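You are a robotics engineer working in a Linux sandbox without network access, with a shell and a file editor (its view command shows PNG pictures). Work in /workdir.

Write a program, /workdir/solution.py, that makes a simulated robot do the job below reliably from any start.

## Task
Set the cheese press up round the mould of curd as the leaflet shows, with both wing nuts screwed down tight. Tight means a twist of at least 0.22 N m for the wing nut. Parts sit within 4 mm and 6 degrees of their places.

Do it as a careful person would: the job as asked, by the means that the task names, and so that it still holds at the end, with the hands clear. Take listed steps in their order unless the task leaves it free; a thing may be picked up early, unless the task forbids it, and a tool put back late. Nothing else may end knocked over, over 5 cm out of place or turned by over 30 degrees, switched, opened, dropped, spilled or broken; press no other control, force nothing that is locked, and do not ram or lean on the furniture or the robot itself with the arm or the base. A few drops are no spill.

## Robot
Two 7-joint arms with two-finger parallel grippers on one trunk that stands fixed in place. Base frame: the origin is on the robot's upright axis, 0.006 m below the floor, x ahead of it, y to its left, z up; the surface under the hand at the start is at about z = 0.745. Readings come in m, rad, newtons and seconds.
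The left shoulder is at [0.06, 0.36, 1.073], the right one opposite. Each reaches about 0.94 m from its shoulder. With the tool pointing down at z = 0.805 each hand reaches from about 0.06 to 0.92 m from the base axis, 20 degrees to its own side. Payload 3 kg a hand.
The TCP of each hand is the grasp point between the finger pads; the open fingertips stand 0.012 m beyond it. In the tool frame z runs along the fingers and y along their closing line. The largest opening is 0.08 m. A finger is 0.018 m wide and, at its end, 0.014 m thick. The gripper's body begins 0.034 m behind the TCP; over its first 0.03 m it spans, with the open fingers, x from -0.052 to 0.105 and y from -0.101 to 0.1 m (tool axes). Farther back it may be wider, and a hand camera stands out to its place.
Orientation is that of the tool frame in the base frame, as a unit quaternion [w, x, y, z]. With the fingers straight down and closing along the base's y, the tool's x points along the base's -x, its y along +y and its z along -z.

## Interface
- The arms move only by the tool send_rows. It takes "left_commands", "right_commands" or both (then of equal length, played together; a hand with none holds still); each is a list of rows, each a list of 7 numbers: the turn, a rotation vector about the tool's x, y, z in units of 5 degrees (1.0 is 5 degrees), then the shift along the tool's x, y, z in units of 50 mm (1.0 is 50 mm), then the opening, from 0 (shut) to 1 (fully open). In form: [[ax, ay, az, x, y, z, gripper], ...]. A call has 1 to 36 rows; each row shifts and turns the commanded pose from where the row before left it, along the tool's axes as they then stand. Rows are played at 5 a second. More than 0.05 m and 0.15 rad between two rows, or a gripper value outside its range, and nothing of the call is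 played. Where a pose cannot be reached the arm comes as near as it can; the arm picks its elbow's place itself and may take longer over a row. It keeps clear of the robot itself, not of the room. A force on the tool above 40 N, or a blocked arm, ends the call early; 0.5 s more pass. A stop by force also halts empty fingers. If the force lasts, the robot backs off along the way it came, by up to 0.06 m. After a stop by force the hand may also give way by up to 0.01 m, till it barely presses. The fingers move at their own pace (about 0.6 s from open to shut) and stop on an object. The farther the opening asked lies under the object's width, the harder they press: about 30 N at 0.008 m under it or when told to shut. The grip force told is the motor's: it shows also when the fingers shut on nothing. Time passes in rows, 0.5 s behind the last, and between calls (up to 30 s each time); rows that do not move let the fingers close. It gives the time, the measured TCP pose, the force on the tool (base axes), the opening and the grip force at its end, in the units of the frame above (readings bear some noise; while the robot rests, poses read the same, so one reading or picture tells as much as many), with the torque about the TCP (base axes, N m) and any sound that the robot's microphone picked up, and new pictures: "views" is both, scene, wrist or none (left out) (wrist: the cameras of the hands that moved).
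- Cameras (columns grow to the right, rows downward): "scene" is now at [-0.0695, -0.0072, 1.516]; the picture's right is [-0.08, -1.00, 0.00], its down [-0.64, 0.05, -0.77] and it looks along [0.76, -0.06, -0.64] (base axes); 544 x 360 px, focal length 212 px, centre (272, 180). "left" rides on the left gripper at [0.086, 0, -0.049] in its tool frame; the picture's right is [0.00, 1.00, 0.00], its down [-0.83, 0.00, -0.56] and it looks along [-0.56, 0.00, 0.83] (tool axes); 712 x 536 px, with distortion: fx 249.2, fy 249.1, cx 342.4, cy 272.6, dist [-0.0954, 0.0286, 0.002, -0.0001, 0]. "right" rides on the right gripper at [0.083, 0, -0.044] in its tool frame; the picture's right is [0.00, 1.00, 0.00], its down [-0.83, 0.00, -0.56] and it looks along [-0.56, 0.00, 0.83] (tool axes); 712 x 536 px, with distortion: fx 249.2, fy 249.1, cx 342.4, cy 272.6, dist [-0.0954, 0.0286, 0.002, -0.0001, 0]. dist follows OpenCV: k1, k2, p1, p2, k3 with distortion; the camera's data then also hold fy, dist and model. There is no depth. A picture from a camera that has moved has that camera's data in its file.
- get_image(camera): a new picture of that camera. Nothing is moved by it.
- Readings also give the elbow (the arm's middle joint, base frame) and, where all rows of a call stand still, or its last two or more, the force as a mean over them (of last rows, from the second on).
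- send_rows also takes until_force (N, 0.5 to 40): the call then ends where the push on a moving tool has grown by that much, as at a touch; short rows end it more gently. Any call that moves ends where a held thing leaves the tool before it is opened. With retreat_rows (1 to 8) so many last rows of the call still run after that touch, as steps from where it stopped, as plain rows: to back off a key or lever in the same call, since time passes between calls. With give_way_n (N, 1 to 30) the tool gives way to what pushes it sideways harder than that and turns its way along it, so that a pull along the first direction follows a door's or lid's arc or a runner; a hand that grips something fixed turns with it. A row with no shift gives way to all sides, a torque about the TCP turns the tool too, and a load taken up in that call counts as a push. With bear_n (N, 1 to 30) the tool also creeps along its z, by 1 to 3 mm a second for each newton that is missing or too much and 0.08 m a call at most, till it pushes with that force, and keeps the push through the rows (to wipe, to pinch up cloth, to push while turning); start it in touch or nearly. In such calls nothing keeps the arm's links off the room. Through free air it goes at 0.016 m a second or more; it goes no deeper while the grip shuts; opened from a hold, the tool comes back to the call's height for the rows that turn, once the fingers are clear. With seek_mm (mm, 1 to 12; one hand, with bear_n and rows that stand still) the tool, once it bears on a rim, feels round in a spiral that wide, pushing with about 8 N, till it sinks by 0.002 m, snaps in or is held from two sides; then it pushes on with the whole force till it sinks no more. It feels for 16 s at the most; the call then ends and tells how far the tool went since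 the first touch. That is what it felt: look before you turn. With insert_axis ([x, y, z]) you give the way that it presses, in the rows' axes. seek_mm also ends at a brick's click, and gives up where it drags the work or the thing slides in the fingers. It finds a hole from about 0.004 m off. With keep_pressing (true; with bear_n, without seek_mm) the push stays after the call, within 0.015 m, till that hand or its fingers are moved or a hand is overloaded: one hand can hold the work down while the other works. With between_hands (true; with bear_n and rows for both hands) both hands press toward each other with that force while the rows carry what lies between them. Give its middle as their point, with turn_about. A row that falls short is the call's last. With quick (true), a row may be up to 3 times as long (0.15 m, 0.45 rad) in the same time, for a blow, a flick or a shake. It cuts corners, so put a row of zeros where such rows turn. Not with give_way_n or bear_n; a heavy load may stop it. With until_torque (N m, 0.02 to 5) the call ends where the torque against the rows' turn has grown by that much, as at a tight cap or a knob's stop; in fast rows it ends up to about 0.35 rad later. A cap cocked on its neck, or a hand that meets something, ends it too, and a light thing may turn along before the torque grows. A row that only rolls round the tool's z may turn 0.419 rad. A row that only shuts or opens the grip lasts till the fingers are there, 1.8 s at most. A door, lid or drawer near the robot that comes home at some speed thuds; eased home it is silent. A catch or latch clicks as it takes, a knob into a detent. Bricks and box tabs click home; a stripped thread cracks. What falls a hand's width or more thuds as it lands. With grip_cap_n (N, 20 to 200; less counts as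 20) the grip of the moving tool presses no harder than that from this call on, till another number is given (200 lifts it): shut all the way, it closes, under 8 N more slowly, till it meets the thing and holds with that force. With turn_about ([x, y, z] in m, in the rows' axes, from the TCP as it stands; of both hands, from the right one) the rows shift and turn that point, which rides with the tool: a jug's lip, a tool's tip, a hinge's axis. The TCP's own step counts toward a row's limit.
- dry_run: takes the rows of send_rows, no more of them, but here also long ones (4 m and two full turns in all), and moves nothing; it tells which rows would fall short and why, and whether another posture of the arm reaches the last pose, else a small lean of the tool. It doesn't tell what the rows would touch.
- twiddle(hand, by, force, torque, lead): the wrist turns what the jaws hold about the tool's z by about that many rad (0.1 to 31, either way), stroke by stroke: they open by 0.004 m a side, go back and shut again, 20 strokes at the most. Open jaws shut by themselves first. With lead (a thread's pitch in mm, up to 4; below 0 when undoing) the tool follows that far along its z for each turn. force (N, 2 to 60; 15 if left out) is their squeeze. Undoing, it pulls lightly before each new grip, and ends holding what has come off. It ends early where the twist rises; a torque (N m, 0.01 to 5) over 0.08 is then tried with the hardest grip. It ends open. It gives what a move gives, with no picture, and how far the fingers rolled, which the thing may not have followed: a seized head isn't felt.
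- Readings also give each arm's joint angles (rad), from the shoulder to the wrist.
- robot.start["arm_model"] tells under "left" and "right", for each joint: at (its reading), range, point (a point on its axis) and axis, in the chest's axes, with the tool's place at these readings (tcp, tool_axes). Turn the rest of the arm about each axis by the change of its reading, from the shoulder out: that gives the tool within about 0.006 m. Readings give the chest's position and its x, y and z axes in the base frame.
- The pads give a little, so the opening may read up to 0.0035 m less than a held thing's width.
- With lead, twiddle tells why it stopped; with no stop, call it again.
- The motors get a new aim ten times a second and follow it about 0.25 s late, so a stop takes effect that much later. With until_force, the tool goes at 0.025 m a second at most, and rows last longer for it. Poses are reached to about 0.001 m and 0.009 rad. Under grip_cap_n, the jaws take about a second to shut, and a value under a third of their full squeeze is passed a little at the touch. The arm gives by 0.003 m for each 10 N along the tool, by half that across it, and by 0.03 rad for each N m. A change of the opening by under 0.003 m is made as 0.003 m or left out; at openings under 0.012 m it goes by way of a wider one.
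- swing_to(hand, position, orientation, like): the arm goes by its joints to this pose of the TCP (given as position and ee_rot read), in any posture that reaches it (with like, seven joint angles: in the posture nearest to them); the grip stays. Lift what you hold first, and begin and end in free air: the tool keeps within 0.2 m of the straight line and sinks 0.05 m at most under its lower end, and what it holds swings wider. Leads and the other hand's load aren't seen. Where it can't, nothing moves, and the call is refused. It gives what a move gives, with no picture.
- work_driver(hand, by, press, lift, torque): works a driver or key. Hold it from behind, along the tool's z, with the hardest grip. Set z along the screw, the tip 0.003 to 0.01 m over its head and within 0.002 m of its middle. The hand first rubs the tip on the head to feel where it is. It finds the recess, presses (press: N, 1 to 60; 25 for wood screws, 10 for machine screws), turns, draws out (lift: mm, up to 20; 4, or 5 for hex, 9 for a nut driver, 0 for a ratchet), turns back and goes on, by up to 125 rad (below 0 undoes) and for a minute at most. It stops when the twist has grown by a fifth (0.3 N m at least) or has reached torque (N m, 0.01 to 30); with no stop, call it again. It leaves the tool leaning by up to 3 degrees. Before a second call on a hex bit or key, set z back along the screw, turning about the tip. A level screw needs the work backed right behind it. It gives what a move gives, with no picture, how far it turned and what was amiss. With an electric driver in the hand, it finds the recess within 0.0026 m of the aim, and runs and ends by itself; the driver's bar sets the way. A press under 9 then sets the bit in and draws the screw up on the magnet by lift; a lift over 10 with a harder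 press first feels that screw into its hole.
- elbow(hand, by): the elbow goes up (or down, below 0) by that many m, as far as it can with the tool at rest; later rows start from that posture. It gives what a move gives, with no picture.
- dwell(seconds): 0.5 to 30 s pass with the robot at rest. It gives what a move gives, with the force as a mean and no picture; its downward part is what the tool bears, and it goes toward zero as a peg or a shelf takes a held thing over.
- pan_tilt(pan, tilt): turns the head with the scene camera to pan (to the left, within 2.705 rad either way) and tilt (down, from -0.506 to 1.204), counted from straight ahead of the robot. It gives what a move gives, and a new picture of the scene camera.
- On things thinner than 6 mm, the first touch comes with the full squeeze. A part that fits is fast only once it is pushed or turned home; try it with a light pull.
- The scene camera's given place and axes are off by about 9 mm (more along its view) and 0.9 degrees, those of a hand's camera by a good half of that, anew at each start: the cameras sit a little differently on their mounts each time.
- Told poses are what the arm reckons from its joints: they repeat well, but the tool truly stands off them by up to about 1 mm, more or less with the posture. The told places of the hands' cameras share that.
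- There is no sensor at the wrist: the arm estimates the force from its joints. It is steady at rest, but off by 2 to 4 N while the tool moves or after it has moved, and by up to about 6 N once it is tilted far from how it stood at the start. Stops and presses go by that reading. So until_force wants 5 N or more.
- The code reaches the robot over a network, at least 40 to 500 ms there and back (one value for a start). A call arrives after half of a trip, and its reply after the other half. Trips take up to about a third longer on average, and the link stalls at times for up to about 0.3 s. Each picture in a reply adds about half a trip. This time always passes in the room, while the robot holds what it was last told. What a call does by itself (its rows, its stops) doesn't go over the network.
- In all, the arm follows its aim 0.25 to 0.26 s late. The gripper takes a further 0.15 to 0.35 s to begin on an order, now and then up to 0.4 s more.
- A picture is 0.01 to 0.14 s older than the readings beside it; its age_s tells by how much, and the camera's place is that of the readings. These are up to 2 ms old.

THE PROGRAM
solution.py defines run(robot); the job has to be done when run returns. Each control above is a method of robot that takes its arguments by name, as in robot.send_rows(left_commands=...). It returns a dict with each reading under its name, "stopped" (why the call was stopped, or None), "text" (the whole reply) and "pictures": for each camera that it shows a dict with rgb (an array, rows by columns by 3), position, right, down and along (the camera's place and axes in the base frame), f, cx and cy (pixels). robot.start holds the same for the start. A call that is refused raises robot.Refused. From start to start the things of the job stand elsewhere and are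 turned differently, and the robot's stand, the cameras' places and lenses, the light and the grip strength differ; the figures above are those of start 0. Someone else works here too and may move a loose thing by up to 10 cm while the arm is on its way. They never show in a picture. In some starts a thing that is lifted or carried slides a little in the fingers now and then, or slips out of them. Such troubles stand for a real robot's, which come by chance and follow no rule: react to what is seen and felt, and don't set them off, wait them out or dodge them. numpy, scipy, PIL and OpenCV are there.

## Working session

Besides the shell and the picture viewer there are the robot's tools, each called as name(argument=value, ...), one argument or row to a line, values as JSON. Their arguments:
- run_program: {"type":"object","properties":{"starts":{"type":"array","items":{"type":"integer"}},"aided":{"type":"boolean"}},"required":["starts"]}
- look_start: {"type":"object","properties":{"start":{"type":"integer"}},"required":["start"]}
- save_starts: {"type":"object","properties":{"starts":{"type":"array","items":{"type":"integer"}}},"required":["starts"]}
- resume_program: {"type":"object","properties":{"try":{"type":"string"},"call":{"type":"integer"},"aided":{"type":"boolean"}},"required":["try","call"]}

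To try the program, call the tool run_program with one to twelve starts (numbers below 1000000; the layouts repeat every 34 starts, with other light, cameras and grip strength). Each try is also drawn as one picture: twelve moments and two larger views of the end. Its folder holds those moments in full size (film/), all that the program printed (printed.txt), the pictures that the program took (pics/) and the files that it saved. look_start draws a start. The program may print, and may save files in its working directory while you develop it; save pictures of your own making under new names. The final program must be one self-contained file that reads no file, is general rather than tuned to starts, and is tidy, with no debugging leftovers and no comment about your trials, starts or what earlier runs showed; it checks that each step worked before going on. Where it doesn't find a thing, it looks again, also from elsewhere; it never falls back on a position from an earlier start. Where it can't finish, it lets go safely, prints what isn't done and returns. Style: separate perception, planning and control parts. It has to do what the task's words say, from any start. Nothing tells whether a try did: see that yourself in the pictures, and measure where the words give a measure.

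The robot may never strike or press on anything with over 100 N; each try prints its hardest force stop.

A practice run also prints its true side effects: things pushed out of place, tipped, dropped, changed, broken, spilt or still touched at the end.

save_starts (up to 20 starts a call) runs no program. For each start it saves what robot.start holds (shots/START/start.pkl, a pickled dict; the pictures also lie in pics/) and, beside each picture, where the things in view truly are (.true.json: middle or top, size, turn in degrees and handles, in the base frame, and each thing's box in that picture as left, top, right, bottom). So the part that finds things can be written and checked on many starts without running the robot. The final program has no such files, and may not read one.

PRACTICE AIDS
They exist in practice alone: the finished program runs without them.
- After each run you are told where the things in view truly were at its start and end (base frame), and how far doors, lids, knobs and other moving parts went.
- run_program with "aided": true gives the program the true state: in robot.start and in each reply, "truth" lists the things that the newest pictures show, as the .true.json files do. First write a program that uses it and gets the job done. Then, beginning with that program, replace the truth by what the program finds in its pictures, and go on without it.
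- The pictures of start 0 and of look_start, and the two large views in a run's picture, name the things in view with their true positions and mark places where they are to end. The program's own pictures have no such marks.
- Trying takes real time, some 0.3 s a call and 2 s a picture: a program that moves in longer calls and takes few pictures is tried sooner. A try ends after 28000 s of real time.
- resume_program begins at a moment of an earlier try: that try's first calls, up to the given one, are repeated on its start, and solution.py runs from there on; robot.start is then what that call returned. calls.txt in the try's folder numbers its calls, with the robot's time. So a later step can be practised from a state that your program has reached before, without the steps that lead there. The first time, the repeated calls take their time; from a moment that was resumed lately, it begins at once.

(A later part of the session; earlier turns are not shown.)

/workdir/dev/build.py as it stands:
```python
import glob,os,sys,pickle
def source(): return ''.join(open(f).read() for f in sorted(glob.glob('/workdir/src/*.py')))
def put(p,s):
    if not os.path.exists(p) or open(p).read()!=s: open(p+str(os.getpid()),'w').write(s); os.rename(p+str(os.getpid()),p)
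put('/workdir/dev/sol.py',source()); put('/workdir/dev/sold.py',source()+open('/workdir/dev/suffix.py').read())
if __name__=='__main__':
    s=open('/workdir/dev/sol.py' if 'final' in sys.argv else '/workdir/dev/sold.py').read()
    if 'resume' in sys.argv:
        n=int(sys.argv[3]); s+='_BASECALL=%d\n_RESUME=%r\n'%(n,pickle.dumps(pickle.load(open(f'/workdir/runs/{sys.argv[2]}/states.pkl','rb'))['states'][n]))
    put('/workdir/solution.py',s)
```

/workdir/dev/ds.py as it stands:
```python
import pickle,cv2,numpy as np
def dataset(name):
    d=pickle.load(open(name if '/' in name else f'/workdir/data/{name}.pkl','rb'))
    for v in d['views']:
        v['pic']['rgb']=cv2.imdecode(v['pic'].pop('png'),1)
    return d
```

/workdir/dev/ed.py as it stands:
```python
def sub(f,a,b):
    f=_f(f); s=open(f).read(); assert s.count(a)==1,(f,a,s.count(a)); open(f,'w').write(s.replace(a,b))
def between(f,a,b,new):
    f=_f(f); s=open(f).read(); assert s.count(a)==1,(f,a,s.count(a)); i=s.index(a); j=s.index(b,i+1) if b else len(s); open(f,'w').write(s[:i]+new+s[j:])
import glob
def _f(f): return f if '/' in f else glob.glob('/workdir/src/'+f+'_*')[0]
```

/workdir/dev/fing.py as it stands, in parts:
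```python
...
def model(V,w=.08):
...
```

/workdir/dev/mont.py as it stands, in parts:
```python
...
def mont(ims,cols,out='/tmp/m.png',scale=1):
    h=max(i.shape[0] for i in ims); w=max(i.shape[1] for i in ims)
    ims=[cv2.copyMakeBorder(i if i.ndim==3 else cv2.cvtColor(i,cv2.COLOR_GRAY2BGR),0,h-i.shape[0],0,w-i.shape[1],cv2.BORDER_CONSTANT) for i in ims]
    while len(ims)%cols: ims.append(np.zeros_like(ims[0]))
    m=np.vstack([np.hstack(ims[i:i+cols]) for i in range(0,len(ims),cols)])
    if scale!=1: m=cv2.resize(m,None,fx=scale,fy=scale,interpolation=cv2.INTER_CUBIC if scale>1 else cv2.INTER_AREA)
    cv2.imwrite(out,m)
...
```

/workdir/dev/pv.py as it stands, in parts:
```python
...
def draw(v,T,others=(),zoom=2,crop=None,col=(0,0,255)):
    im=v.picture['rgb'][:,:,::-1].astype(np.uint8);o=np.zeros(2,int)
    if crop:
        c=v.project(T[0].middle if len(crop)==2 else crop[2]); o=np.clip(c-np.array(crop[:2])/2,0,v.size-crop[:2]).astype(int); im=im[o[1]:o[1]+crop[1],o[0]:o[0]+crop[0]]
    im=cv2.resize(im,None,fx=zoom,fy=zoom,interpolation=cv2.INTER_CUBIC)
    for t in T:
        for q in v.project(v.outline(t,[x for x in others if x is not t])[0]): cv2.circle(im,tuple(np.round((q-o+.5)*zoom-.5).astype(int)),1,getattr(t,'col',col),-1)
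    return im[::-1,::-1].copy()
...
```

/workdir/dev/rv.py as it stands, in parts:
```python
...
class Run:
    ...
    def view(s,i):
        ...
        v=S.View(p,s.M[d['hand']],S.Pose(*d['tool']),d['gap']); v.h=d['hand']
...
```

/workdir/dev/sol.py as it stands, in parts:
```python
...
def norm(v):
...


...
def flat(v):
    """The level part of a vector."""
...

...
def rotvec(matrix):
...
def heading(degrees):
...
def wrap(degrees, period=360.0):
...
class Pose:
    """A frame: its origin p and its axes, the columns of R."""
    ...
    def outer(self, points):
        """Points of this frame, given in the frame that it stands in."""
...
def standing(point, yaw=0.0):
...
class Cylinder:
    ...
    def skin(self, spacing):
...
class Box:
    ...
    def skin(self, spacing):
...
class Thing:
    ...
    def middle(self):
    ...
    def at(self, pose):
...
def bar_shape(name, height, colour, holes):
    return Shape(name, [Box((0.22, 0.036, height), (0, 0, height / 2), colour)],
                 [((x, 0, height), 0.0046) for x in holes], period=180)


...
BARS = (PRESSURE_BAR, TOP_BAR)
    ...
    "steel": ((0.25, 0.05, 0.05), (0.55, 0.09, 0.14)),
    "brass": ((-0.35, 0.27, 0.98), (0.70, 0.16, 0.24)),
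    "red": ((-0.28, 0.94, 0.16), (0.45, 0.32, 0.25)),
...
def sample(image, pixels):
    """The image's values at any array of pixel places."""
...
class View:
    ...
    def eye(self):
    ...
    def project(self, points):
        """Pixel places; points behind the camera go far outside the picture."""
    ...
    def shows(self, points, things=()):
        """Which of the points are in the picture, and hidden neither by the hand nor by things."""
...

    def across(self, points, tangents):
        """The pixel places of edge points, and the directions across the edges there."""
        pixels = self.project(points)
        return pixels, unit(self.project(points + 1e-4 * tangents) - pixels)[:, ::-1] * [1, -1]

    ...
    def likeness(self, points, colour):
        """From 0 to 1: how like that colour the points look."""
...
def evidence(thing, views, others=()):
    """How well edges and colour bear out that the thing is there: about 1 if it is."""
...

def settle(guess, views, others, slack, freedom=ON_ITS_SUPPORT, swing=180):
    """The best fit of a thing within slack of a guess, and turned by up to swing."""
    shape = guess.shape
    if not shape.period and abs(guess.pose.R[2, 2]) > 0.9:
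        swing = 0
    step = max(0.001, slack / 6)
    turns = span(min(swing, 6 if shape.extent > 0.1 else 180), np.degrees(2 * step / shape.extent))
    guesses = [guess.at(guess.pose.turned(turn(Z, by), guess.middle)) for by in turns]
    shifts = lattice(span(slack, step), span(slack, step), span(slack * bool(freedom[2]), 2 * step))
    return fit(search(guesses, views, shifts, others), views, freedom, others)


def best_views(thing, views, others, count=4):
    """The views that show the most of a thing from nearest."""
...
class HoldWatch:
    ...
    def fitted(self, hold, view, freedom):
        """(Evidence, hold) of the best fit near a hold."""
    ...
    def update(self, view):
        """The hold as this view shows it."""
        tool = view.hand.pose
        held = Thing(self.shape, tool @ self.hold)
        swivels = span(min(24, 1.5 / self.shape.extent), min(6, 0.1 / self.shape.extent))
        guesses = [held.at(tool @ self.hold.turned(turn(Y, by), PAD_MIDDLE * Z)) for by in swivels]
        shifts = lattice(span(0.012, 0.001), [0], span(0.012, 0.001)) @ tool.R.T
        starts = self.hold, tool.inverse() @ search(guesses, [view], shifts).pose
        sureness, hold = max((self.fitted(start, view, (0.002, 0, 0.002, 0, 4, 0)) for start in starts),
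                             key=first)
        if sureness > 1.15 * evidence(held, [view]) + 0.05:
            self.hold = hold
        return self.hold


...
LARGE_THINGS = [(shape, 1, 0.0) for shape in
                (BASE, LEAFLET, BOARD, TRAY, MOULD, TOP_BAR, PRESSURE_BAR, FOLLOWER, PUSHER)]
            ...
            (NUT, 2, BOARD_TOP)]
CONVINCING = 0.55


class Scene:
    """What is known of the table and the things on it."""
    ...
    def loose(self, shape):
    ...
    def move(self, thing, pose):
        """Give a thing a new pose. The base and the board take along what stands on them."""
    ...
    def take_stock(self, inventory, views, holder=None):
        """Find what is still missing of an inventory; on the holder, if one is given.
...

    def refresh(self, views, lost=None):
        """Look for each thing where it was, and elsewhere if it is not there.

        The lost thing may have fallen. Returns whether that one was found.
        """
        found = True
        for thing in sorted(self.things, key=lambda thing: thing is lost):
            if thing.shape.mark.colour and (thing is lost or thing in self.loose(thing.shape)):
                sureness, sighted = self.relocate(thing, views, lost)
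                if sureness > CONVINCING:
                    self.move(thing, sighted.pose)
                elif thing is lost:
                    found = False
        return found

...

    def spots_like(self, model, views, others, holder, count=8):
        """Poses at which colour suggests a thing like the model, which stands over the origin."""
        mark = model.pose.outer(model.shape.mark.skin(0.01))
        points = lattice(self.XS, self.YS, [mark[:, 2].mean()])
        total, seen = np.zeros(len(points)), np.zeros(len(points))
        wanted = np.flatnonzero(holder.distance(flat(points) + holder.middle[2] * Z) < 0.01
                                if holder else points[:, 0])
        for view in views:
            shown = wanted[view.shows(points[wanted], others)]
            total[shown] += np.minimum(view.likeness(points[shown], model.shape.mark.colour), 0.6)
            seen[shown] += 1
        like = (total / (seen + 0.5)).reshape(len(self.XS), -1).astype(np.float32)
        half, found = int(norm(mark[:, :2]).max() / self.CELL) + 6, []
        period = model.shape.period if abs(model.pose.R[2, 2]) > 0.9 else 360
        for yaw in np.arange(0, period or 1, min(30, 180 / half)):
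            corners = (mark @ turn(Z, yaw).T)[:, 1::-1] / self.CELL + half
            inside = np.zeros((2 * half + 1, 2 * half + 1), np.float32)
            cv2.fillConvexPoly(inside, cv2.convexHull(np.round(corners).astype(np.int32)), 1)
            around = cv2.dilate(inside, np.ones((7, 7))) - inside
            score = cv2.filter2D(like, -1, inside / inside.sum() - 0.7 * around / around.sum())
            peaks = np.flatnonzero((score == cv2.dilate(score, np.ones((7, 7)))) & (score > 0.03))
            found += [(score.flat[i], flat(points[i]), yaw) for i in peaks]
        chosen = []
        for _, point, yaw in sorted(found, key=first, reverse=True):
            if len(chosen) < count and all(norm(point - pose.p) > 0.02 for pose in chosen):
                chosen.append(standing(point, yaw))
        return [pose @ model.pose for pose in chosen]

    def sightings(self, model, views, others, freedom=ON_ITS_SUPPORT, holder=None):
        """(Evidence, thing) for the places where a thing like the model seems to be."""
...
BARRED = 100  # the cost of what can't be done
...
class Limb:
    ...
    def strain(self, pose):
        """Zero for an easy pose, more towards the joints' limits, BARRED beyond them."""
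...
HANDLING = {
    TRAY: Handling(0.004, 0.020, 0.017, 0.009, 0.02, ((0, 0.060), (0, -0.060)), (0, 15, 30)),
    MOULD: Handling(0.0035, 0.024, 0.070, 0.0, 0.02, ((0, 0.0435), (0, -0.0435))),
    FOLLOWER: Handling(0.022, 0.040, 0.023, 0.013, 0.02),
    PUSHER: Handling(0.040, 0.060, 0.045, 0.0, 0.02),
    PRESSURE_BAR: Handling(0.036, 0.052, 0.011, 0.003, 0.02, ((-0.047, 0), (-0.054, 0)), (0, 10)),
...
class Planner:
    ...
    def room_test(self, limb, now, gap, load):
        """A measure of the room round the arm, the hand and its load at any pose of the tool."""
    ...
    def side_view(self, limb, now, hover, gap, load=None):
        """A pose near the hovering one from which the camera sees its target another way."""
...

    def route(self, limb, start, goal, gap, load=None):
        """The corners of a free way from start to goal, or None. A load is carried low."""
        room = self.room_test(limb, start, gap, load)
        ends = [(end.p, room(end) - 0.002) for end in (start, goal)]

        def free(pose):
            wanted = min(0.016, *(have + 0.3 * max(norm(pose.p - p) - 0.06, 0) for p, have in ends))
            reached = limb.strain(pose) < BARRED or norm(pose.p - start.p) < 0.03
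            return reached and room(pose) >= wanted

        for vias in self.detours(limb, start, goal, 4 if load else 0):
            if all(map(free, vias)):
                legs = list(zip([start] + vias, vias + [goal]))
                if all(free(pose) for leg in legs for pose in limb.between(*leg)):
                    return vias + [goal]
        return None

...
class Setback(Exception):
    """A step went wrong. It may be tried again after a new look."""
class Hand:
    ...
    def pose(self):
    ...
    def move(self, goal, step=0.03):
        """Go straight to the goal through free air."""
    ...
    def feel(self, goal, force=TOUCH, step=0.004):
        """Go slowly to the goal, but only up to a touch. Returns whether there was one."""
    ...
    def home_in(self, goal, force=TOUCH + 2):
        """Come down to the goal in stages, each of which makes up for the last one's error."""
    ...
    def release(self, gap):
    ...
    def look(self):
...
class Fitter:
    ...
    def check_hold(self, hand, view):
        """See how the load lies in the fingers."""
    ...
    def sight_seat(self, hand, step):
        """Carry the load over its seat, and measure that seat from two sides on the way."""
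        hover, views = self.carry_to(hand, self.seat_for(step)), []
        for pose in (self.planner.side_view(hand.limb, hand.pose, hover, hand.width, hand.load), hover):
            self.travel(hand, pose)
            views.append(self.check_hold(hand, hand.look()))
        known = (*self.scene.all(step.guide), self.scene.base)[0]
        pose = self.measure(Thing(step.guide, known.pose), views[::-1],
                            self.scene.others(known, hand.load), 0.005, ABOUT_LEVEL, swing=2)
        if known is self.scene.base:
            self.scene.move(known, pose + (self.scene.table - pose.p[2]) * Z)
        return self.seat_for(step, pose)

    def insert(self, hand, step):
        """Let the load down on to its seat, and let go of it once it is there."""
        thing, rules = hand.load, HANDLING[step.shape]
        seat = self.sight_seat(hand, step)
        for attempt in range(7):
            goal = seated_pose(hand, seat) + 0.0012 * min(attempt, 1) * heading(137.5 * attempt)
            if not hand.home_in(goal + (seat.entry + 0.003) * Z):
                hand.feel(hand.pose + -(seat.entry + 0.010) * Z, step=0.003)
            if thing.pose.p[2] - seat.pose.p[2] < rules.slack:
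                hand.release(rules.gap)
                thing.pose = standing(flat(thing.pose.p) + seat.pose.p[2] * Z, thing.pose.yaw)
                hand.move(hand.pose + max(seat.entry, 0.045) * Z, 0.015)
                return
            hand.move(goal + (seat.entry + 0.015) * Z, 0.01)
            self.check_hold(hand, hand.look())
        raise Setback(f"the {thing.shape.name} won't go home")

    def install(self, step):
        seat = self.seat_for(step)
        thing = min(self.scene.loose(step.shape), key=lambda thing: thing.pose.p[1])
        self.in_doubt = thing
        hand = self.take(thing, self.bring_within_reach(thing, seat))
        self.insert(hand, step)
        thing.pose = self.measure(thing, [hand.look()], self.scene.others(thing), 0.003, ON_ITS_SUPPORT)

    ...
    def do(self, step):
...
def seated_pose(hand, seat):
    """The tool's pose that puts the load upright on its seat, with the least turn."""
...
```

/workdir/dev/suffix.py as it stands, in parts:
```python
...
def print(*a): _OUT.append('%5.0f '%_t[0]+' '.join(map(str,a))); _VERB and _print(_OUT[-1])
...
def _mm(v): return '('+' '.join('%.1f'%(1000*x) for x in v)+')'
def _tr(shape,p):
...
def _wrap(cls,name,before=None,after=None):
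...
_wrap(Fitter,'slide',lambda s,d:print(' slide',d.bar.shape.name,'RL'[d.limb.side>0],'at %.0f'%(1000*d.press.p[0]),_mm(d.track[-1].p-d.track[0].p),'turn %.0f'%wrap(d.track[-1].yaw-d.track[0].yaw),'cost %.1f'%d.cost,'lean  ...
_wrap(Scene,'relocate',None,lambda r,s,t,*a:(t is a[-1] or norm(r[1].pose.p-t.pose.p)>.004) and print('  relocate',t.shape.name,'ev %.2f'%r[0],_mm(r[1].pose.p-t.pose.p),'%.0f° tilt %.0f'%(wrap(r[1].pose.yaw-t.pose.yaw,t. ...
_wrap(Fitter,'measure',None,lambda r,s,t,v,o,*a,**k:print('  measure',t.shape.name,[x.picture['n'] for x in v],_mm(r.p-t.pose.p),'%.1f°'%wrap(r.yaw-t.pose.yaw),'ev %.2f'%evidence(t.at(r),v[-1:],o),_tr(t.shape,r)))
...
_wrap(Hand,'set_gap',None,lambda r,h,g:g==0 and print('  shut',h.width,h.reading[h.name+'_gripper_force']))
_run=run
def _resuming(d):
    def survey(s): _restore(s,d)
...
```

View /tmp/m.png

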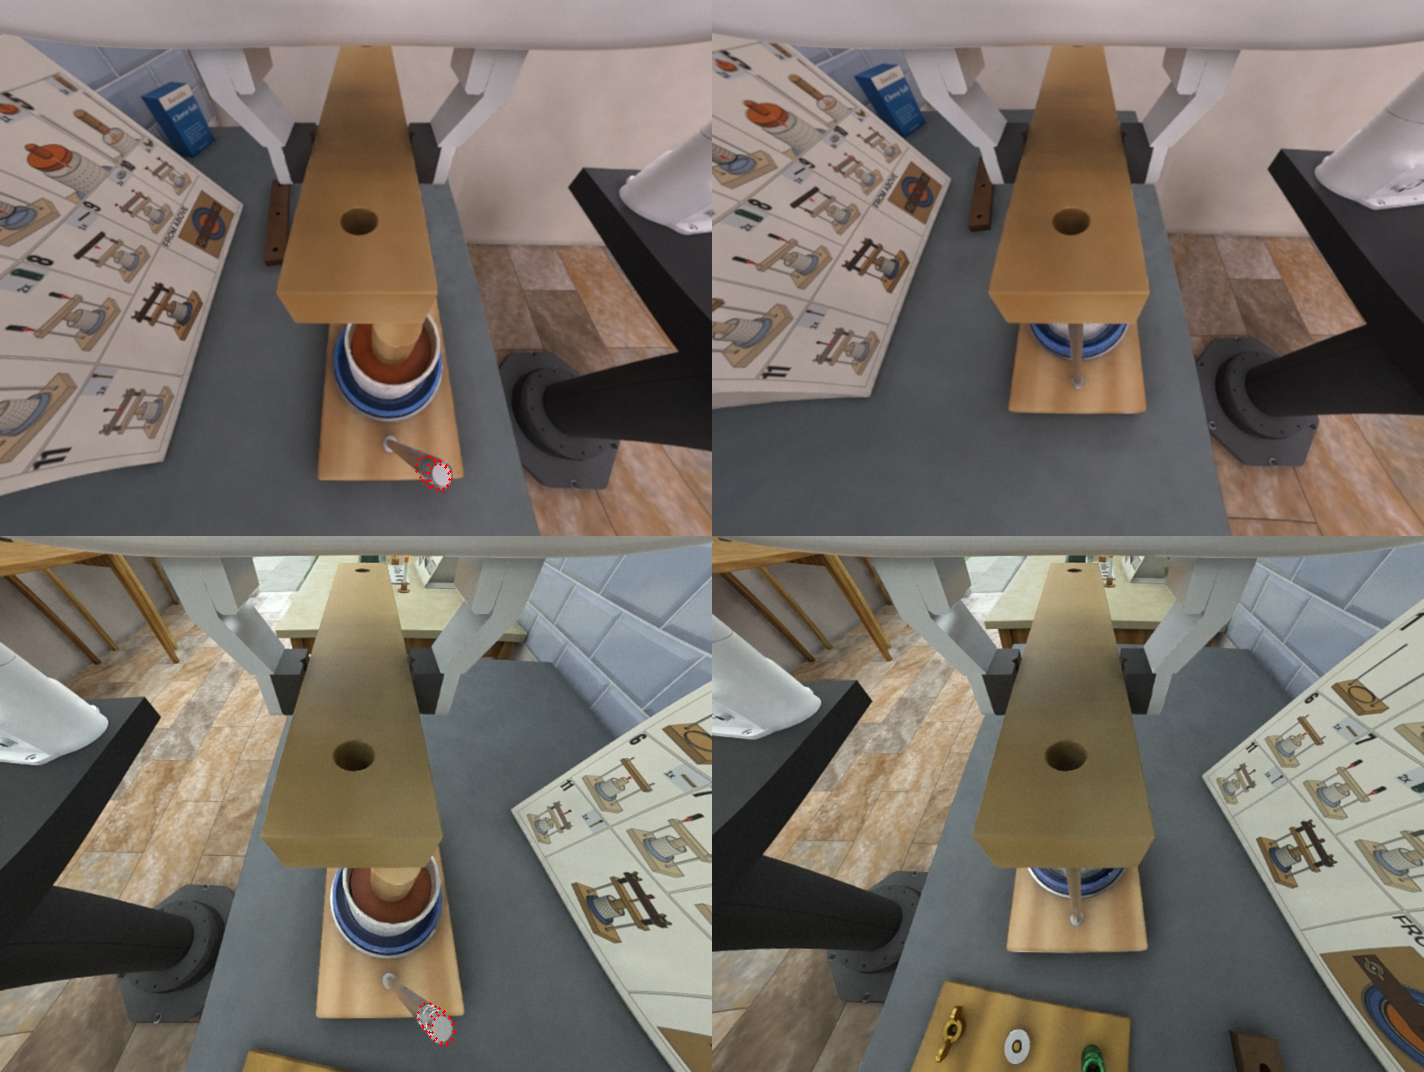

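```bash
cd /workdir/dev && cat > /tmp/e.py <<'E'
from ed import *
sub('b','[((x, 0, height), 0.0046) for x in holes]','[((x, 0, height), 0.005) for x in holes]')
sub('c','"brass": ((-0.35, 0.27, 0.98), (0.70, 0.16, 0.24))','"brass": ((-0.35, 0.27, 1.12), (0.70, 0.16, 0.30))')
sub('d','''        sureness, hold = max((self.fitted(start, view, (0.002, 0, 0.002, 0, 4, 0)) for start in starts),
                             key=first)
        if sureness > 1.15 * evidence(held, [view]) + 0.05:
''','''        long = self.shape in BARS
        freedom = (0.002, 0.0002 * long, 0.002, 0, 4, 0.3 * long)
        sureness, hold = max((self.fitted(start, view, freedom) for start in starts), key=first)
        if sureness > (CONVINCING if long else 1.15 * evidence(held, [view]) + 0.05):
''')
sub('d','''CONVINCING = 0.55
''','')
sub('d','def settle(','''CONVINCING = 0.55  # the evidence at which a thing counts as seen


def settle(''')
sub('e','''    def route(self''','''    def sighting_poses(self, limb, now, hover, gap, load):
        """Poses from which the camera sees past the load to its seat, and last the hovering one."""
        room = self.room_test(limb, now, gap, load)
        beside = [hover @ Pose(aside * Y) for aside in (-0.045, 0.045) if load.shape in BARS]
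        beside = [pose for pose in beside if limb.strain(pose) < BARRED and room(pose) > 0.012]
        beside.sort(key=lambda pose: norm(pose.p - now.p))
        return [*(beside or [self.side_view(limb, now, hover, gap, load)]), hover]

    def route(self''')
sub('f','(self.planner.side_view(hand.limb, hand.pose, hover, hand.width, hand.load), hover):','self.planner.sighting_poses(hand.limb, hand.pose, hover, hand.width, hand.load):')
between('f','    def insert(','    def install(','''    def enter(self, hand, seat, offset):
        """Start the load on its way down to a seat. Returns whether all its foot has got in."""
        load, depth = hand.load, min(seat.entry, 0.009)
        if not hand.home_in(seated_pose(hand, seat) + offset + (seat.entry + 0.003) * Z):
            hand.feel(hand.pose + -(depth + 0.003) * Z, step=0.002)
        self.check_hold(hand, hand.look())
        foot = load.skin[load.shape.skin[:, 2] < 0.001]
        return foot[:, 2].max() < seat.pose.p[2] + seat.entry - 0.003

    def lower(self, hand, seat):
        """Let the load go on down. Returns whether it has come to its seat."""
        for _ in range(3):
            hand.feel(hand.pose + (seat.pose.p[2] - hand.load.pose.p[2] - 0.005) * Z, step=0.003)
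            if hand.load.pose.p[2] - seat.pose.p[2] < HANDLING[hand.load.shape].slack:
                return True
            self.check_hold(hand, hand.look())
            height = hand.load.pose.p[2] - seat.pose.p[2]
            hand.feel(seated_pose(hand, seat) + (height + 0.003) * Z)
        return False

    def insert(self, hand, step):
        """Let the load down on to its seat, and let go of it once it is there."""
        thing, rules = hand.load, HANDLING[step.shape]
        for attempt in range(8):
            if attempt % 2 == 0:
                seat = self.sight_seat(hand, step)
            offset = 0.0005 * np.sqrt(attempt) * heading(137.5 * attempt)
            if self.enter(hand, seat, offset) and self.lower(hand, seat):
                hand.release(rules.gap)
                thing.pose = standing(flat(thing.pose.p) + seat.pose.p[2] * Z, thing.pose.yaw)
                hand.move(hand.pose + max(seat.entry, 0.045) * Z, 0.015)
                return
            if hand.feel(hand.pose + (seat.pose.p[2] + seat.entry + 0.015 - thing.skin[:, 2].min()) * Z, 12):
                hand.release(rules.gap)
                break
            self.check_hold(hand, hand.look())
        raise Setback(f"the {thing.shape.name} won't go home")

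''')
sub('/workdir/dev/suffix.py','_run=run\n','''_wrap(Hand,'home_in',None,lambda r,h,g,*a:print('  homed',_mm(h.pose.p-g.p),np.degrees(rotvec(h.pose.R@g.R.T)).round(2)))
_wrap(Fitter,'enter',None,lambda r,s,h,seat,o:print('  entered',r,_mm(h.load.pose.p-seat.pose.p-seat.entry*Z),'tilt %.1f'%h.load.pose.tilt))
_wrap(Fitter,'lower',None,lambda r,s,h,seat:print('  lowered',r,_mm(h.load.pose.p-seat.pose.p)))
_run=run
''')
E
python /tmp/e.py 2>&1 || PYTHONPATH=$PYTHONPATH:. python /tmp/e.py; cat t2.py
```

```text
Traceback (most recent call last):
  File "/tmp/e.py", line 1, in <module>
    from ed import *
ModuleNotFoundError: No module named 'ed'
from pv import *
o0=S.Scene.sightings
def sg(self,m,*a,**k): f=o0(self,m,*a,**k); self.log.append((m.shape,f)); return f
S.Scene.sightings=sg
for s in map(int,sys.argv[1:]):
    V,M,T=load(s); sc=S.Scene(.74); sc.log=[]; t0=time.time(); SV=[v for v in V if v.tag=='survey']; miss=sc.take_stock(S.LARGE_THINGS,SV)+sc.take_stock(S.FITTINGS,[V[11]]+V[18:],sc.all(S.BOARD)[0])
    print(s,'%.0fs'%(time.time()-t0),miss,'dT %.1f'%(1000*(sc.table-min(t.pose.p[2] for t in T))),end=' ')
    for sh,f in sc.log:
        o=[];bad=0
        for q,t in f:
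            c=min((x for x in T if x.shape is sh),key=lambda x:S.norm(x.pose.p-t.pose.p));e=S.norm((c.pose.p-t.pose.p)[:2])*1000;a=S.wrap(t.pose.yaw-c.pose.yaw,sh.period) if sh.period else 0
            if t in sc.things: o.append('%d'%(100*q)+('/%.0fmm'%e if e>2.5 else '')+('/%.0f°'%a if abs(a)>3 else ''))
            elif e>10: bad=max(bad,q)
            elif sh.name in miss: o.append('LOW%.2f'%q)
        print(sh.name.split()[-1][:3],*o,'(%d)'%(100*bad),end=' ')
    print(flush=True)
```

```bash
cd /workdir/dev && python - <<'E'
from ed import *
between('d','    def refresh(','    def spots_like(','''    def refresh(self, views, lost):
        """Look for a lost thing, and check on all else in plain view. Returns whether it is found."""
        for thing in self.others(lost):
            plain = [view for view in views if view.shows_plainly(thing, self.others(thing, lost))]
            if thing.shape.mark.colour and thing in self.loose(thing.shape) and len(plain) > 1:
                self.relocate(thing, views, lost)
        return self.relocate(lost, views, lost)

    def relocate(self, thing, views, lost):
        """Move a thing to where the views show it, if they do. Returns whether they do."""
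        others = self.others(thing, lost)
        near = best_views(thing, views, others)
        there = settle(thing, near, others, 0.008, swing=20)
        found = [(evidence(there, near, others), there)]
        if thing is not lost:
            found.append((max(evidence(thing, near, others), CONVINCING) + 0.2, thing))
        if found[0][0] < 0.7 or thing is lost:
            found += self.sightings(thing.at(Pose(thing.pose.p[2] * Z)), views, others)
        sureness, sighted = max(found, key=first)
        if sureness > CONVINCING:
            self.move(thing, sighted.pose)
        return sureness > CONVINCING

''')
sub('c','''    def across(self''','''    def shows_plainly(self, thing, others):
        near = norm(self.eye.p - thing.middle) < min(20 * thing.shape.extent, 0.5)
        return near and self.shows(thing.pose.outer(thing.shape.core), others).mean() > 0.7

    def across(self''')
s=open('suffix.py').read()
i=s.index("_wrap(Scene,'relocate'"); j=s.index('\n',i)
s=s[:i]+"""_wrap(Scene,'relocate',lambda s,t,*a:setattr(t,'_p',t.pose),lambda r,s,t,*a:(t is a[-1] or norm(t._p.p-t.pose.p)>.001) and print('  relocate',t.shape.name,r,_mm(t.pose.p-t._p.p),'%.0f° tilt %.0f'%(wrap(t.pose.yaw-t._p.yaw,t.shape.period or 360),t.pose.tilt),_tr(t.shape,t.pose)))"""+s[j:]
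open('suffix.py','w').write(s)
E
python build.py; timeout 550 python t2.py 0 1 2 3 4 5 6 7
```

```text
0 12s [] dT 0.1 bas 114 (41) lea 113 (58) boa 109 (61) tra 112 (2) mou 109 (22) bar 100 (33) bar 106 (38) dis 92 (29) blo 106 (29) pin 90 (3) spr 122 120 (0) was 108 106 (13) nut 106 101 (12) 
1 11s [] dT 0.1 bas 114 (53) lea 96/4mm (55) boa 99 (53) tra 112 (0) mou 100 (6) bar 109 (32) bar 107 (30) dis 99 (18) blo 95 (26) pin 104 (0) spr 119 115 (0) was 104 100 (17) nut 99 86 (7) 
2 12s [] dT -0.1 bas 116 (51) lea 109/3mm (58) boa 103 (54) tra 111 (29) mou 90/5mm (14) bar 102 (36) bar 107 (68) dis 91 (24) blo 103 (27) pin 96 (4) spr 115 109 (0) was 106 104 (9) nut 97 79 (28) 
3 11s [] dT -0.4 bas 118 (41) lea 104 (53) boa 106 (16) tra 106 (33) mou 108 (13) bar 104 (33) bar 108 (87) dis 91 (25) blo 104 (28) pin 76 (0) spr 119 114 (0) was 103 101 (12) nut 96 96 (17) 
4 11s ['pusher block'] dT 0.8 bas 117 (42) lea 111/3mm (70) boa 107 (35) tra 115 (0) mou 106 (13) bar 104 (27) bar 112 (91) dis 96 (25) blo (22) pin 80 (0) spr 115 111 (0) was 103 103 (8) nut 113 111 (19) 
5 11s [] dT 0.9 bas 115 (46) lea 103/3mm (42) boa 104 (39) tra 110 (30) mou 107 (18) bar 100 (31) bar 105 (73) dis 97 (19) blo 92 (28) pin 83 (4) spr 113 111 (0) was 102 97 (9) nut 101 92 (16) 
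6 10s [] dT 1.3 bas 108 (28) lea 110/4mm (55) boa 103 (54) tra 111 (28) mou 101 (25) bar 100 (32) bar 104 (71) dis 90 (22) blo 93 (35) pin 85 (3) spr 113 112 (0) was 105 103 (8) nut 93 88 (26) 
7 11s [] dT 0.4 bas 107 (35) lea 94/3mm (44) boa 100 (12) tra 110 (28) mou 100 (31) bar 106 (39) bar 106 (41) dis 100 (26) blo 101 (17) pin 98 (4) spr 120 118 (0) was 105 105 (19) nut 108 85/6° (8) 
```

```bash
cd /workdir/dev && python - <<'E'
from pv import *
V,M,T=load(4); p=[t for t in T if t.shape is S.PUSHER][0]; print(p.pose.p)
SV=[v for v in V if v.tag=='survey']; ims=[]
for v in SV:
    core=p.pose.outer(p.shape.core); sh=v.shows(core,[t for t in T if t is not p])
    if sh.any():
        print(v.h,sh.mean(),(S.sample(v.tints,v.project(core[sh]))-v.grey).mean(0),v.likeness(core[sh],'wood').mean(),S.evidence(p,[v]))
        ims.append(draw(v,[p],zoom=3,crop=(120,120)))
mont(ims,4)
E
```

```text
[0.71 0.39 0.74]
left 1.0 [0.36 0.22 0.55] 0.43821226278004727 0.9134365786837786
left 1.0 [0.47 0.21 0.5 ] 0.5253367295694706 0.944712218134112
left 1.0 [0.36 0.21 0.5 ] 0.5528173062584708 0.8649191231323009
right 0.6666666666666666 [0.16 0.21 0.5 ] 0.5620085387475422 0.44745908476095175
right 0.9166666666666666 [0.21 0.2  0.48] 0.6478777450161213 0.7038965741240103
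```

View /tmp/m.png

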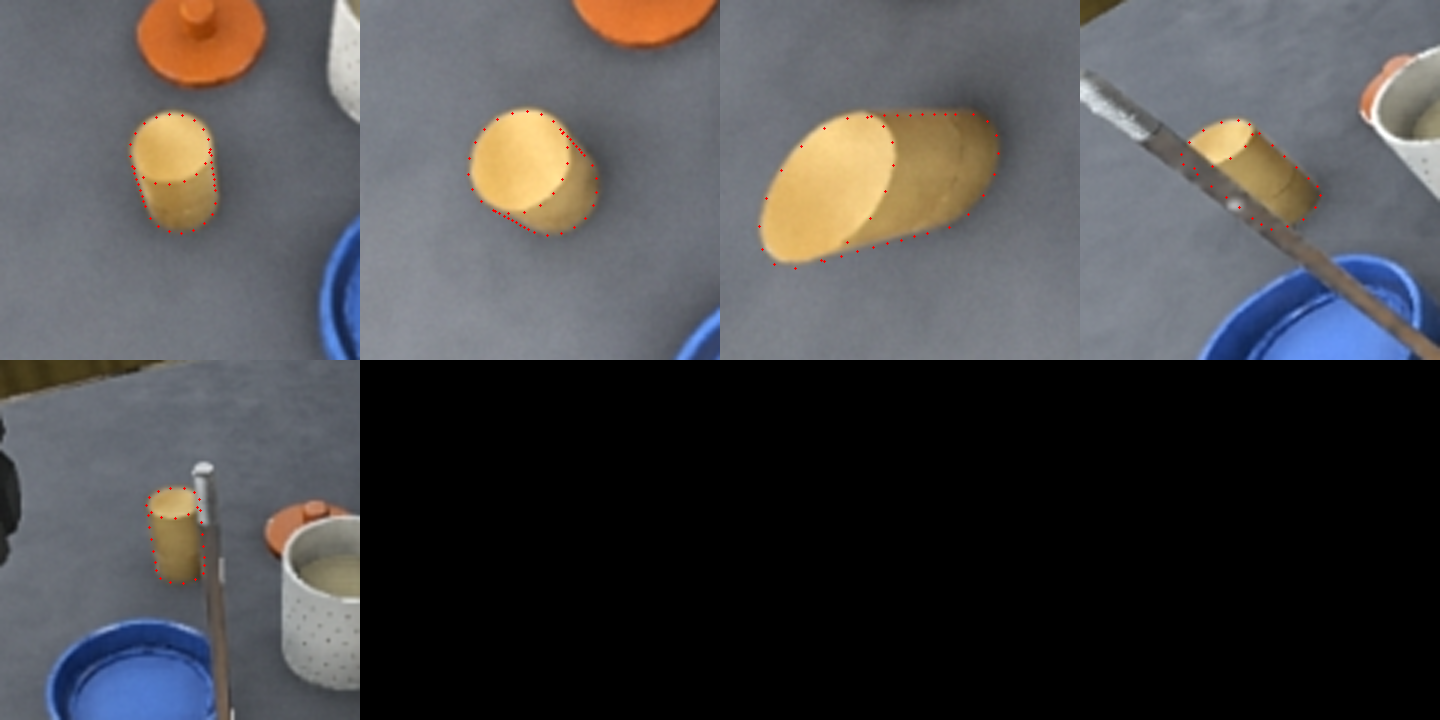

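```bash
cd /workdir/dev && python - <<'E'
from pv import *
V,M,T=load(4); p=[t for t in T if t.shape is S.PUSHER][0]; print(p.pose.p)
SV=[v for v in V if v.tag=='survey']; sc=S.Scene(.74); print(sc.take_stock(S.LARGE_THINGS[:-1],SV))
m=S.Thing(S.PUSHER,S.Pose(sc.table*S.Z))
of=cv2.filter2D
def f(a,*k): r=of(a,*k); mont([(a*400).clip(0,255).astype(np.uint8),(r*600).clip(0,255).astype(np.uint8)],1,scale=2); return r
cv2.filter2D=f
print([q.p[:2] for q in sc.spots_like(m,SV,sc.things,None,16)])
for e,t in sc.sightings(m,SV,sc.things): print('%.2f'%e,t.pose.p)
E
```

```text
[0.71 0.39 0.74]
[]
[array([ 0.96, -0.14]), array([ 0.81, -0.01]), array([0.83, 0.15]), array([ 0.96, -0.21]), array([0.83, 0.12]), array([ 0.73, -0.07]), array([0.82, 0.08]), array([0.72, 0.14]), array([0.82, 0.04]), array([0.61, 0.13]), array([0.71, 0.38]), array([ 0.62, -0.07]), array([ 0.83, -0.12]), array([ 0.62, -0.04]), array([ 0.86, -0.22]), array([0.64, 0.13])]
0.23 [0.71 0.13 0.74]
0.21 [ 0.98 -0.14  0.74]
0.21 [ 0.97 -0.21  0.74]
0.21 [ 0.73 -0.07  0.74]
0.07 [ 0.8  -0.    0.74]
0.03 [0.82 0.16 0.74]
0.01 [0.81 0.08 0.74]
0.01 [0.82 0.12 0.74]
```

View /tmp/m.png

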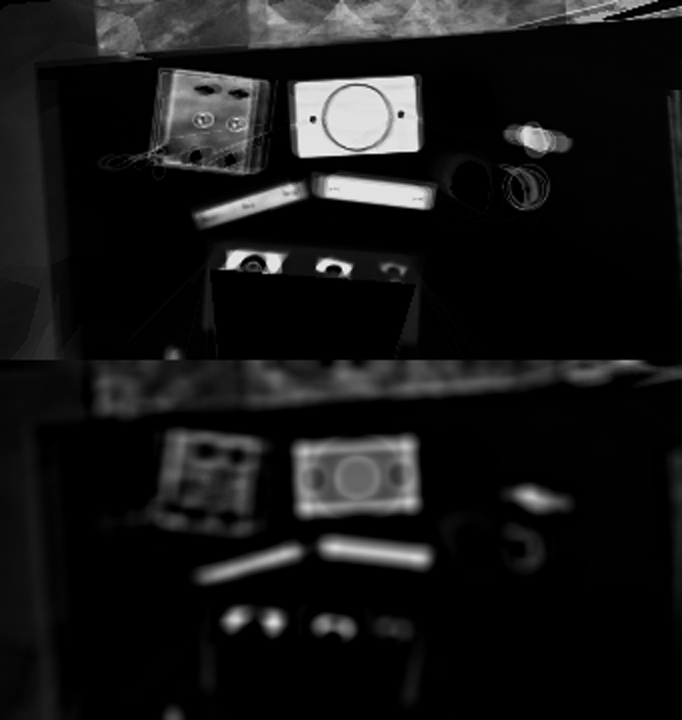

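```bash
cd /workdir/dev && python - <<'E'
from ed import *
sub('d','''            total[shown] += np.minimum(view.likeness(points[shown], model.shape.mark.colour), 0.6)
''','''            sight = points[shown] - view.eye.p
            behind = view.eye.p + sight * (self.table - view.eye.p[2]) / sight[:, 2:]
            unexplained = np.where(view.shows(behind, others), 1, 0.5)
            total[shown] += unexplained * view.likeness(points[shown], model.shape.mark.colour).clip(0, 0.6)
''')
sub('d','holder, count=8)','holder, count=10)')
sub('d','(score > 0.03)','(score > 0.015)')
E
python build.py; timeout 550 python t2.py 4 8 9 10 11
```

```text
4 14s ['steel washer'] dT 0.8 bas 117 (43) lea 111/3mm (70) boa 107 (35) tra 115 (13) mou 106 (10) bar 104 (27) bar 112 (91) dis 96 (26) blo 101 (33) pin 80 (2) spr 115 112 (0) was (10) nut 113 111 (26) 
8 14s ['steel washer'] dT -0.6 bas 112 (37) lea 113/4mm (69) boa 106 (59) tra 114 (28) mou 104 (22) bar 101 (29) bar 105 (42) dis 97 (25) blo 101 (32) pin 89 (3) spr 118 116 (0) was (8) nut 113 111 (33) 
9 15s ['steel washer'] dT -0.2 bas 112 (40) lea 109/3mm (60) boa 109 (56) tra 107 (9) mou 103 (20) bar 105 (49) bar 106 (39) dis 91 (36) blo 94 (49) pin 93 (6) spr 125 121 (0) was (19) nut 120 106 (26) 
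10 15s ['steel washer'] dT -0.4 bas 111 (51) lea 110/3mm (64) boa 101 (39) tra 109 (0) mou 101 (13) bar 106 (58) bar 108 (39) dis 97 (17) blo 94 (20) pin 105 (2) spr 118 113 (7) was (12) nut 110 106 (13) 
11 15s ['steel washer'] dT -1.2 bas 111 (35) lea 109/4mm (59) boa 107 (55) tra 111 (33) mou 98 (20) bar 109 (39) bar 105 (39) dis 98 (36) blo 59 (34) pin 85 (4) spr 113 113 (0) was (8) nut 115 113 (27) 
```

run_program(
  starts=[0,2,4,5],
  aided=true,
)

```text
start 0: the program ran to its end; ended at 184 s after 93 calls; force stops 0; side effects: none; picture: runs/014_start0/film.png
truly, at the start (base frame, m): cheese press base middle [0.721, -0.097, 0.868], turned -105.0 degrees; whey tray middle [0.658, 0.146, 0.758], turned -108.0 degrees; cheese mould middle [0.833, 0.143, 0.786], turned -64.0 degrees; follower disc middle [0.778, 0.309, 0.761], turned -109.0 degrees; pusher block middle [0.666, 0.287, 0.775], turned -117.0 degrees; pressure bar middle [0.851, -0.09, 0.754], turned -95.0 degrees; gauge pin middle [0.745, -0.446, 0.794], turned -95.0 degrees; press spring middle [0.756, -0.306, 0.773], turned -95.0 degrees; press spring middle [0.751, -0.376, 0.773], turned -95.0 degrees; top bar middle [0.848, -0.396, 0.753], turned -95.0 degrees; steel washer middle [0.687, -0.3, 0.765], turned -95.0 degrees; steel washer middle [0.681, -0.37, 0.765], turned -95.0 degrees; wing nut middle [0.622, -0.295, 0.764], turned -95.0 degrees; wing nut middle [0.616, -0.365, 0.764], turned -95.0 degrees; fittings board middle [0.686, -0.366, 0.762], turned -95.0 degrees
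truly, at the end (base frame, m): cheese press base middle [0.721, -0.097, 0.868], turned -105.0 degrees; whey tray middle [0.658, 0.146, 0.758], turned -108.0 degrees; cheese mould middle [0.833, 0.143, 0.786], turned -64.0 degrees; follower disc middle [0.778, 0.309, 0.761], turned -109.0 degrees; pusher block middle [0.666, 0.287, 0.775], turned -117.0 degrees; pressure bar middle [0.851, -0.09, 0.754], turned -95.0 degrees; gauge pin middle [0.745, -0.446, 0.794], turned -95.0 degrees; press spring middle [0.756, -0.306, 0.773], turned -95.0 degrees; press spring middle [0.751, -0.376, 0.773], turned -95.0 degrees; top bar middle [0.848, -0.396, 0.753], turned -95.0 degrees; steel washer middle [0.687, -0.3, 0.765], turned -95.0 degrees; steel washer middle [0.681, -0.37, 0.765], turned -95.0 degrees; wing nut middle [0.622, -0.295, 0.764], turned -95.0 degrees; wing nut middle [0.616, -0.365, 0.764], turned -95.0 degrees; fittings board middle [0.686, -0.366, 0.762], turned -95.0 degrees; leaflet middle [1.009, -0.212, 0.878], turned -99.0 degrees

start 2: the program ran to its end; ended at 164 s after 92 calls; force stops 0; side effects: none; picture: runs/014_start2/film.png
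truly, at the start (base frame, m): cheese press base middle [0.673, -0.006, 0.864], turned -88.0 degrees; whey tray middle [0.701, 0.244, 0.753], turned -75.0 degrees; cheese mould middle [0.863, 0.201, 0.781], turned -77.0 degrees; follower disc middle [0.786, 0.396, 0.757], turned -117.0 degrees; pusher block middle [0.565, 0.34, 0.771], turned -55.0 degrees; pressure bar middle [0.829, -0.02, 0.75], turned -88.0 degrees; gauge pin middle [0.779, -0.337, 0.79], turned -85.0 degrees; press spring middle [0.766, -0.198, 0.769], turned -85.0 degrees; press spring middle [0.773, -0.268, 0.769], turned -85.0 degrees; top bar middle [0.878, -0.269, 0.749], turned -79.0 degrees; steel washer middle [0.697, -0.204, 0.76], turned -85.0 degrees; steel washer middle [0.703, -0.274, 0.76], turned -85.0 degrees; wing nut middle [0.632, -0.21, 0.76], turned -85.0 degrees; wing nut middle [0.638, -0.28, 0.76], turned -85.0 degrees; fittings board middle [0.708, -0.268, 0.758], turned -85.0 degrees
truly, at the end (base frame, m): cheese press base middle [0.673, -0.006, 0.864], turned -88.0 degrees; whey tray middle [0.701, 0.244, 0.753], turned -75.0 degrees; cheese mould middle [0.863, 0.201, 0.781], turned -77.0 degrees; follower disc middle [0.786, 0.396, 0.757], turned -117.0 degrees; pusher block middle [0.565, 0.34, 0.771], turned -55.0 degrees; pressure bar middle [0.829, -0.02, 0.75], turned -88.0 degrees; gauge pin middle [0.779, -0.337, 0.79], turned -85.0 degrees; press spring middle [0.766, -0.198, 0.769], turned -85.0 degrees; press spring middle [0.773, -0.268, 0.769], turned -85.0 degrees; top bar middle [0.878, -0.269, 0.749], turned -79.0 degrees; steel washer middle [0.697, -0.204, 0.76], turned -85.0 degrees; steel washer middle [0.703, -0.274, 0.76], turned -85.0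 degrees; wing nut middle [0.632, -0.21, 0.76], turned -85.0 degrees; wing nut middle [0.638, -0.28, 0.76], turned -85.0 degrees; fittings board middle [0.708, -0.268, 0.758], turned -85.0 degrees; leaflet middle [1.039, -0.085, 0.873], turned -84.0 degrees

start 4: the program ran to its end; ended at 180 s after 87 calls; force stops 0; side effects: none; picture: runs/014_start4/film.png
truly, at the start (base frame, m): cheese press base middle [0.672, 0.032, 0.866], turned -87.0 degrees; whey tray middle [0.645, 0.25, 0.756], turned -85.0 degrees; cheese mould middle [0.798, 0.256, 0.784], turned -108.0 degrees; follower disc middle [0.827, 0.38, 0.759], turned -86.0 degrees; pusher block middle [0.713, 0.387, 0.773], turned -86.0 degrees; pressure bar middle [0.833, 0.072, 0.752], turned -97.0 degrees; gauge pin middle [0.743, -0.359, 0.792], turned -97.0 degrees; press spring middle [0.759, -0.22, 0.771], turned -97.0 degrees; press spring middle [0.751, -0.29, 0.771], turned -97.0 degrees; top bar middle [0.861, -0.189, 0.751], turned -72.0 degrees; steel washer middle [0.69, -0.212, 0.763], turned -97.0 degrees; steel washer middle [0.682, -0.282, 0.763], turned -97.0 degrees; wing nut middle [0.625, -0.204, 0.762], turned -97.0 degrees; wing nut middle [0.617, -0.274, 0.762], turned -97.0 degrees; fittings board middle [0.687, -0.277, 0.76], turned -97.0 degrees
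truly, at the end (base frame, m): cheese press base middle [0.672, 0.032, 0.866], turned -87.0 degrees; whey tray middle [0.645, 0.25, 0.756], turned -85.0 degrees; cheese mould middle [0.798, 0.256, 0.784], turned -108.0 degrees; follower disc middle [0.827, 0.38, 0.759], turned -86.0 degrees; pusher block middle [0.713, 0.387, 0.773], turned -86.0 degrees; pressure bar middle [0.833, 0.072, 0.752], turned -97.0 degrees; gauge pin middle [0.743, -0.359, 0.792], turned -97.0 degrees; press spring middle [0.759, -0.22, 0.771], turned -97.0 degrees; press spring middle [0.751, -0.29, 0.771], turned -97.0 degrees; top bar middle [0.861, -0.189, 0.751], turned -72.0 degrees; steel washer middle [0.69, -0.212, 0.763], turned -97.0 degrees; steel washer middle [0.682, -0.282, 0.763], turned -97.0 degrees; wing nut middle [0.625, -0.204, 0.762], turned -97.0 degrees; wing nut middle [0.617, -0.274, 0.762], turned -97.0 degrees; fittings board middle [0.687, -0.277, 0.76], turned -97.0 degrees; leaflet middle [1.056, -0.059, 0.876], turned -94.0 degrees

start 5: the program ran to its end; ended at 167 s after 88 calls; force stops 0; side effects: none; picture: runs/014_start5/film.png
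truly, at the start (base frame, m): cheese press base middle [0.688, -0.016, 0.857], turned -85.0 degrees; whey tray middle [0.665, 0.208, 0.746], turned -100.0 degrees; cheese mould middle [0.878, 0.162, 0.774], turned -76.0 degrees; follower disc middle [0.713, 0.382, 0.75], turned -89.0 degrees; pusher block middle [0.623, 0.377, 0.764], turned -67.0 degrees; pressure bar middle [0.857, -0.056, 0.743], turned -87.0 degrees; gauge pin middle [0.743, -0.383, 0.783], turned -98.0 degrees; press spring middle [0.762, -0.244, 0.762], turned -98.0 degrees; press spring middle [0.753, -0.313, 0.762], turned -98.0 degrees; top bar middle [0.857, -0.317, 0.742], turned -94.0 degrees; steel washer middle [0.693, -0.235, 0.753], turned -98.0 degrees; steel washer middle [0.683, -0.304, 0.753], turned -98.0 degrees; wing nut middle [0.628, -0.226, 0.753], turned -98.0 degrees; wing nut middle [0.619, -0.295, 0.753], turned -98.0 degrees; fittings board middle [0.689, -0.3, 0.751], turned -98.0 degrees
truly, at the end (base frame, m): cheese press base middle [0.688, -0.016, 0.857], turned -85.0 degrees; whey tray middle [0.665, 0.208, 0.746], turned -100.0 degrees; cheese mould middle [0.878, 0.162, 0.774], turned -76.0 degrees; follower disc middle [0.713, 0.382, 0.75], turned -89.0 degrees; pusher block middle [0.623, 0.377, 0.764], turned -67.0 degrees; pressure bar middle [0.857, -0.056, 0.743], turned -87.0 degrees; gauge pin middle [0.743, -0.383, 0.783], turned -98.0 degrees; press spring middle [0.762, -0.244, 0.762], turned -98.0 degrees; press spring middle [0.753, -0.313, 0.762], turned -98.0 degrees; top bar middle [0.857, -0.317, 0.742], turned -94.0 degrees; steel washer middle [0.693, -0.235, 0.753], turned -98.0 degrees; steel washer middle [0.683, -0.304, 0.753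], turned -98.0 degrees; wing nut middle [0.628, -0.226, 0.753], turned -98.0 degrees; wing nut middle [0.619, -0.295, 0.753], turned -98.0 degrees; fittings board middle [0.689, -0.3, 0.751], turned -98.0 degrees; leaflet middle [1.051, -0.139, 0.867], turned -75.0 degrees
```

```bash
cd /workdir/dev && python - <<'E'
from ed import *
sub('d','view.shows(behind, others), 1, 0.5)','view.shows(behind, set(others) - {holder}), 1, 0.5)')
sub('d','holder.middle[2] * Z) < 0.01','holder.middle[2] * Z) < 0')
E
python build.py; (timeout 550 python t2.py 0 1 2 3 5 6 > /tmp/o1 &  timeout 550 python t2.py 4 7 8 9 10 11; wait; cat /tmp/o1)
```

```text
4 18s [] dT 0.8 bas 117 (43) lea 111/3mm (70) boa 107 (35) tra 115 (13) mou 106 (10) bar 104 (27) bar 112 (91) dis 96 (26) blo 101 (33) pin 80 (2) spr 115 111 (4) was 103 103 (12) nut 113 111 (19) 
7 17s [] dT 0.4 bas 107 (35) lea 94/3mm (44) boa 100 (27) tra 110 (28) mou 100 (31) bar 106 (39) bar 106 (41) dis 100 (27) blo 101 (30) pin 98 (5) spr 120 118 (1) was 105 105 (13) nut 108 85/6° (9) 
8 17s [] dT -0.6 bas 112 (37) lea 113/4mm (69) boa 106 (59) tra 114 (28) mou 104 (22) bar 101 (29) bar 105 (42) dis 97 (25) blo 101 (32) pin 89 (3) spr 118 116 (0) was 107 105 (2) nut 113 111 (39) 
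9 16s [] dT -0.2 bas 112 (40) lea 109/3mm (60) boa 109 (56) tra 107 (9) mou 103 (20) bar 105 (49) bar 106 (39) dis 91 (36) blo 94 (49) pin 93 (6) spr 125 121 (0) was 106 101 (18) nut 120 106 (26) 
10 16s [] dT -0.4 bas 111 (51) lea 110/3mm (64) boa 101 (39) tra 109 (0) mou 101 (13) bar 106 (58) bar 108 (39) dis 97 (17) blo 94 (20) pin 105 (3) spr 118 113 (7) was 106 103 (11) nut 110 106 (12) 
11 16s [] dT -1.2 bas 111 (35) lea 109/4mm (59) boa 107 (55) tra 111 (33) mou 98 (20) bar 109 (39) bar 105 (39) dis 98 (36) blo 59 (34) pin 85 (2) spr 114 110 (0) was 105 105 (8) nut 115 113 (25) 
0 18s [] dT 0.1 bas 114 (41) lea 113 (58) boa 109 (61) tra 112 (2) mou 109 (22) bar 100 (38) bar 106 (38) dis 92 (34) blo 106 (30) pin 90 (5) spr 122 120 (0) was 108 106 (12) nut 106 101 (17) 
1 17s [] dT 0.1 bas 114 (53) lea 96/4mm (55) boa 99 (53) tra 112 (0) mou 100 (10) bar 109 (32) bar 107 (30) dis 99 (18) blo 95 (16) pin 104 (3) spr 119 115 (6) was 104 100 (14) nut 99 86 (7) 
2 17s [] dT -0.1 bas 116 (51) lea 109/3mm (58) boa 103 (54) tra 111 (29) mou 90/5mm (24) bar 102 (36) bar 107 (49) dis 91 (24) blo 103 (47) pin 96 (6) spr 115 109 (4) was 106 104 (13) nut 97 79 (28) 
3 16s [] dT -0.4 bas 118 (41) lea 104 (53) boa 106 (16) tra 106 (33) mou 108 (16) bar 104 (33) bar 108 (46) dis 91 (25) blo 104 (41) pin 76 (2) spr 119 114 (2) was 103 101 (9) nut 96 96 (19) 
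5 16s [] dT 0.9 bas 115 (46) lea 103/3mm (56) boa 104 (39) tra 110 (30) mou 107 (26) bar 100 (31) bar 105 (33) dis 97 (19) blo 92 (24) pin 83 (4) spr 113 111 (4) was 102 97 (8) nut 101 92 (17) 
6 15s [] dT 1.3 bas 108 (50) lea 110/4mm (55) boa 103 (54) tra 111 (28) mou 101 (25) bar 100 (35) bar 104 (71) dis 90 (25) blo 93 (51) pin 85 (3) spr 113 112 (0) was 105 103 (6) nut 93 88 (35) 
```

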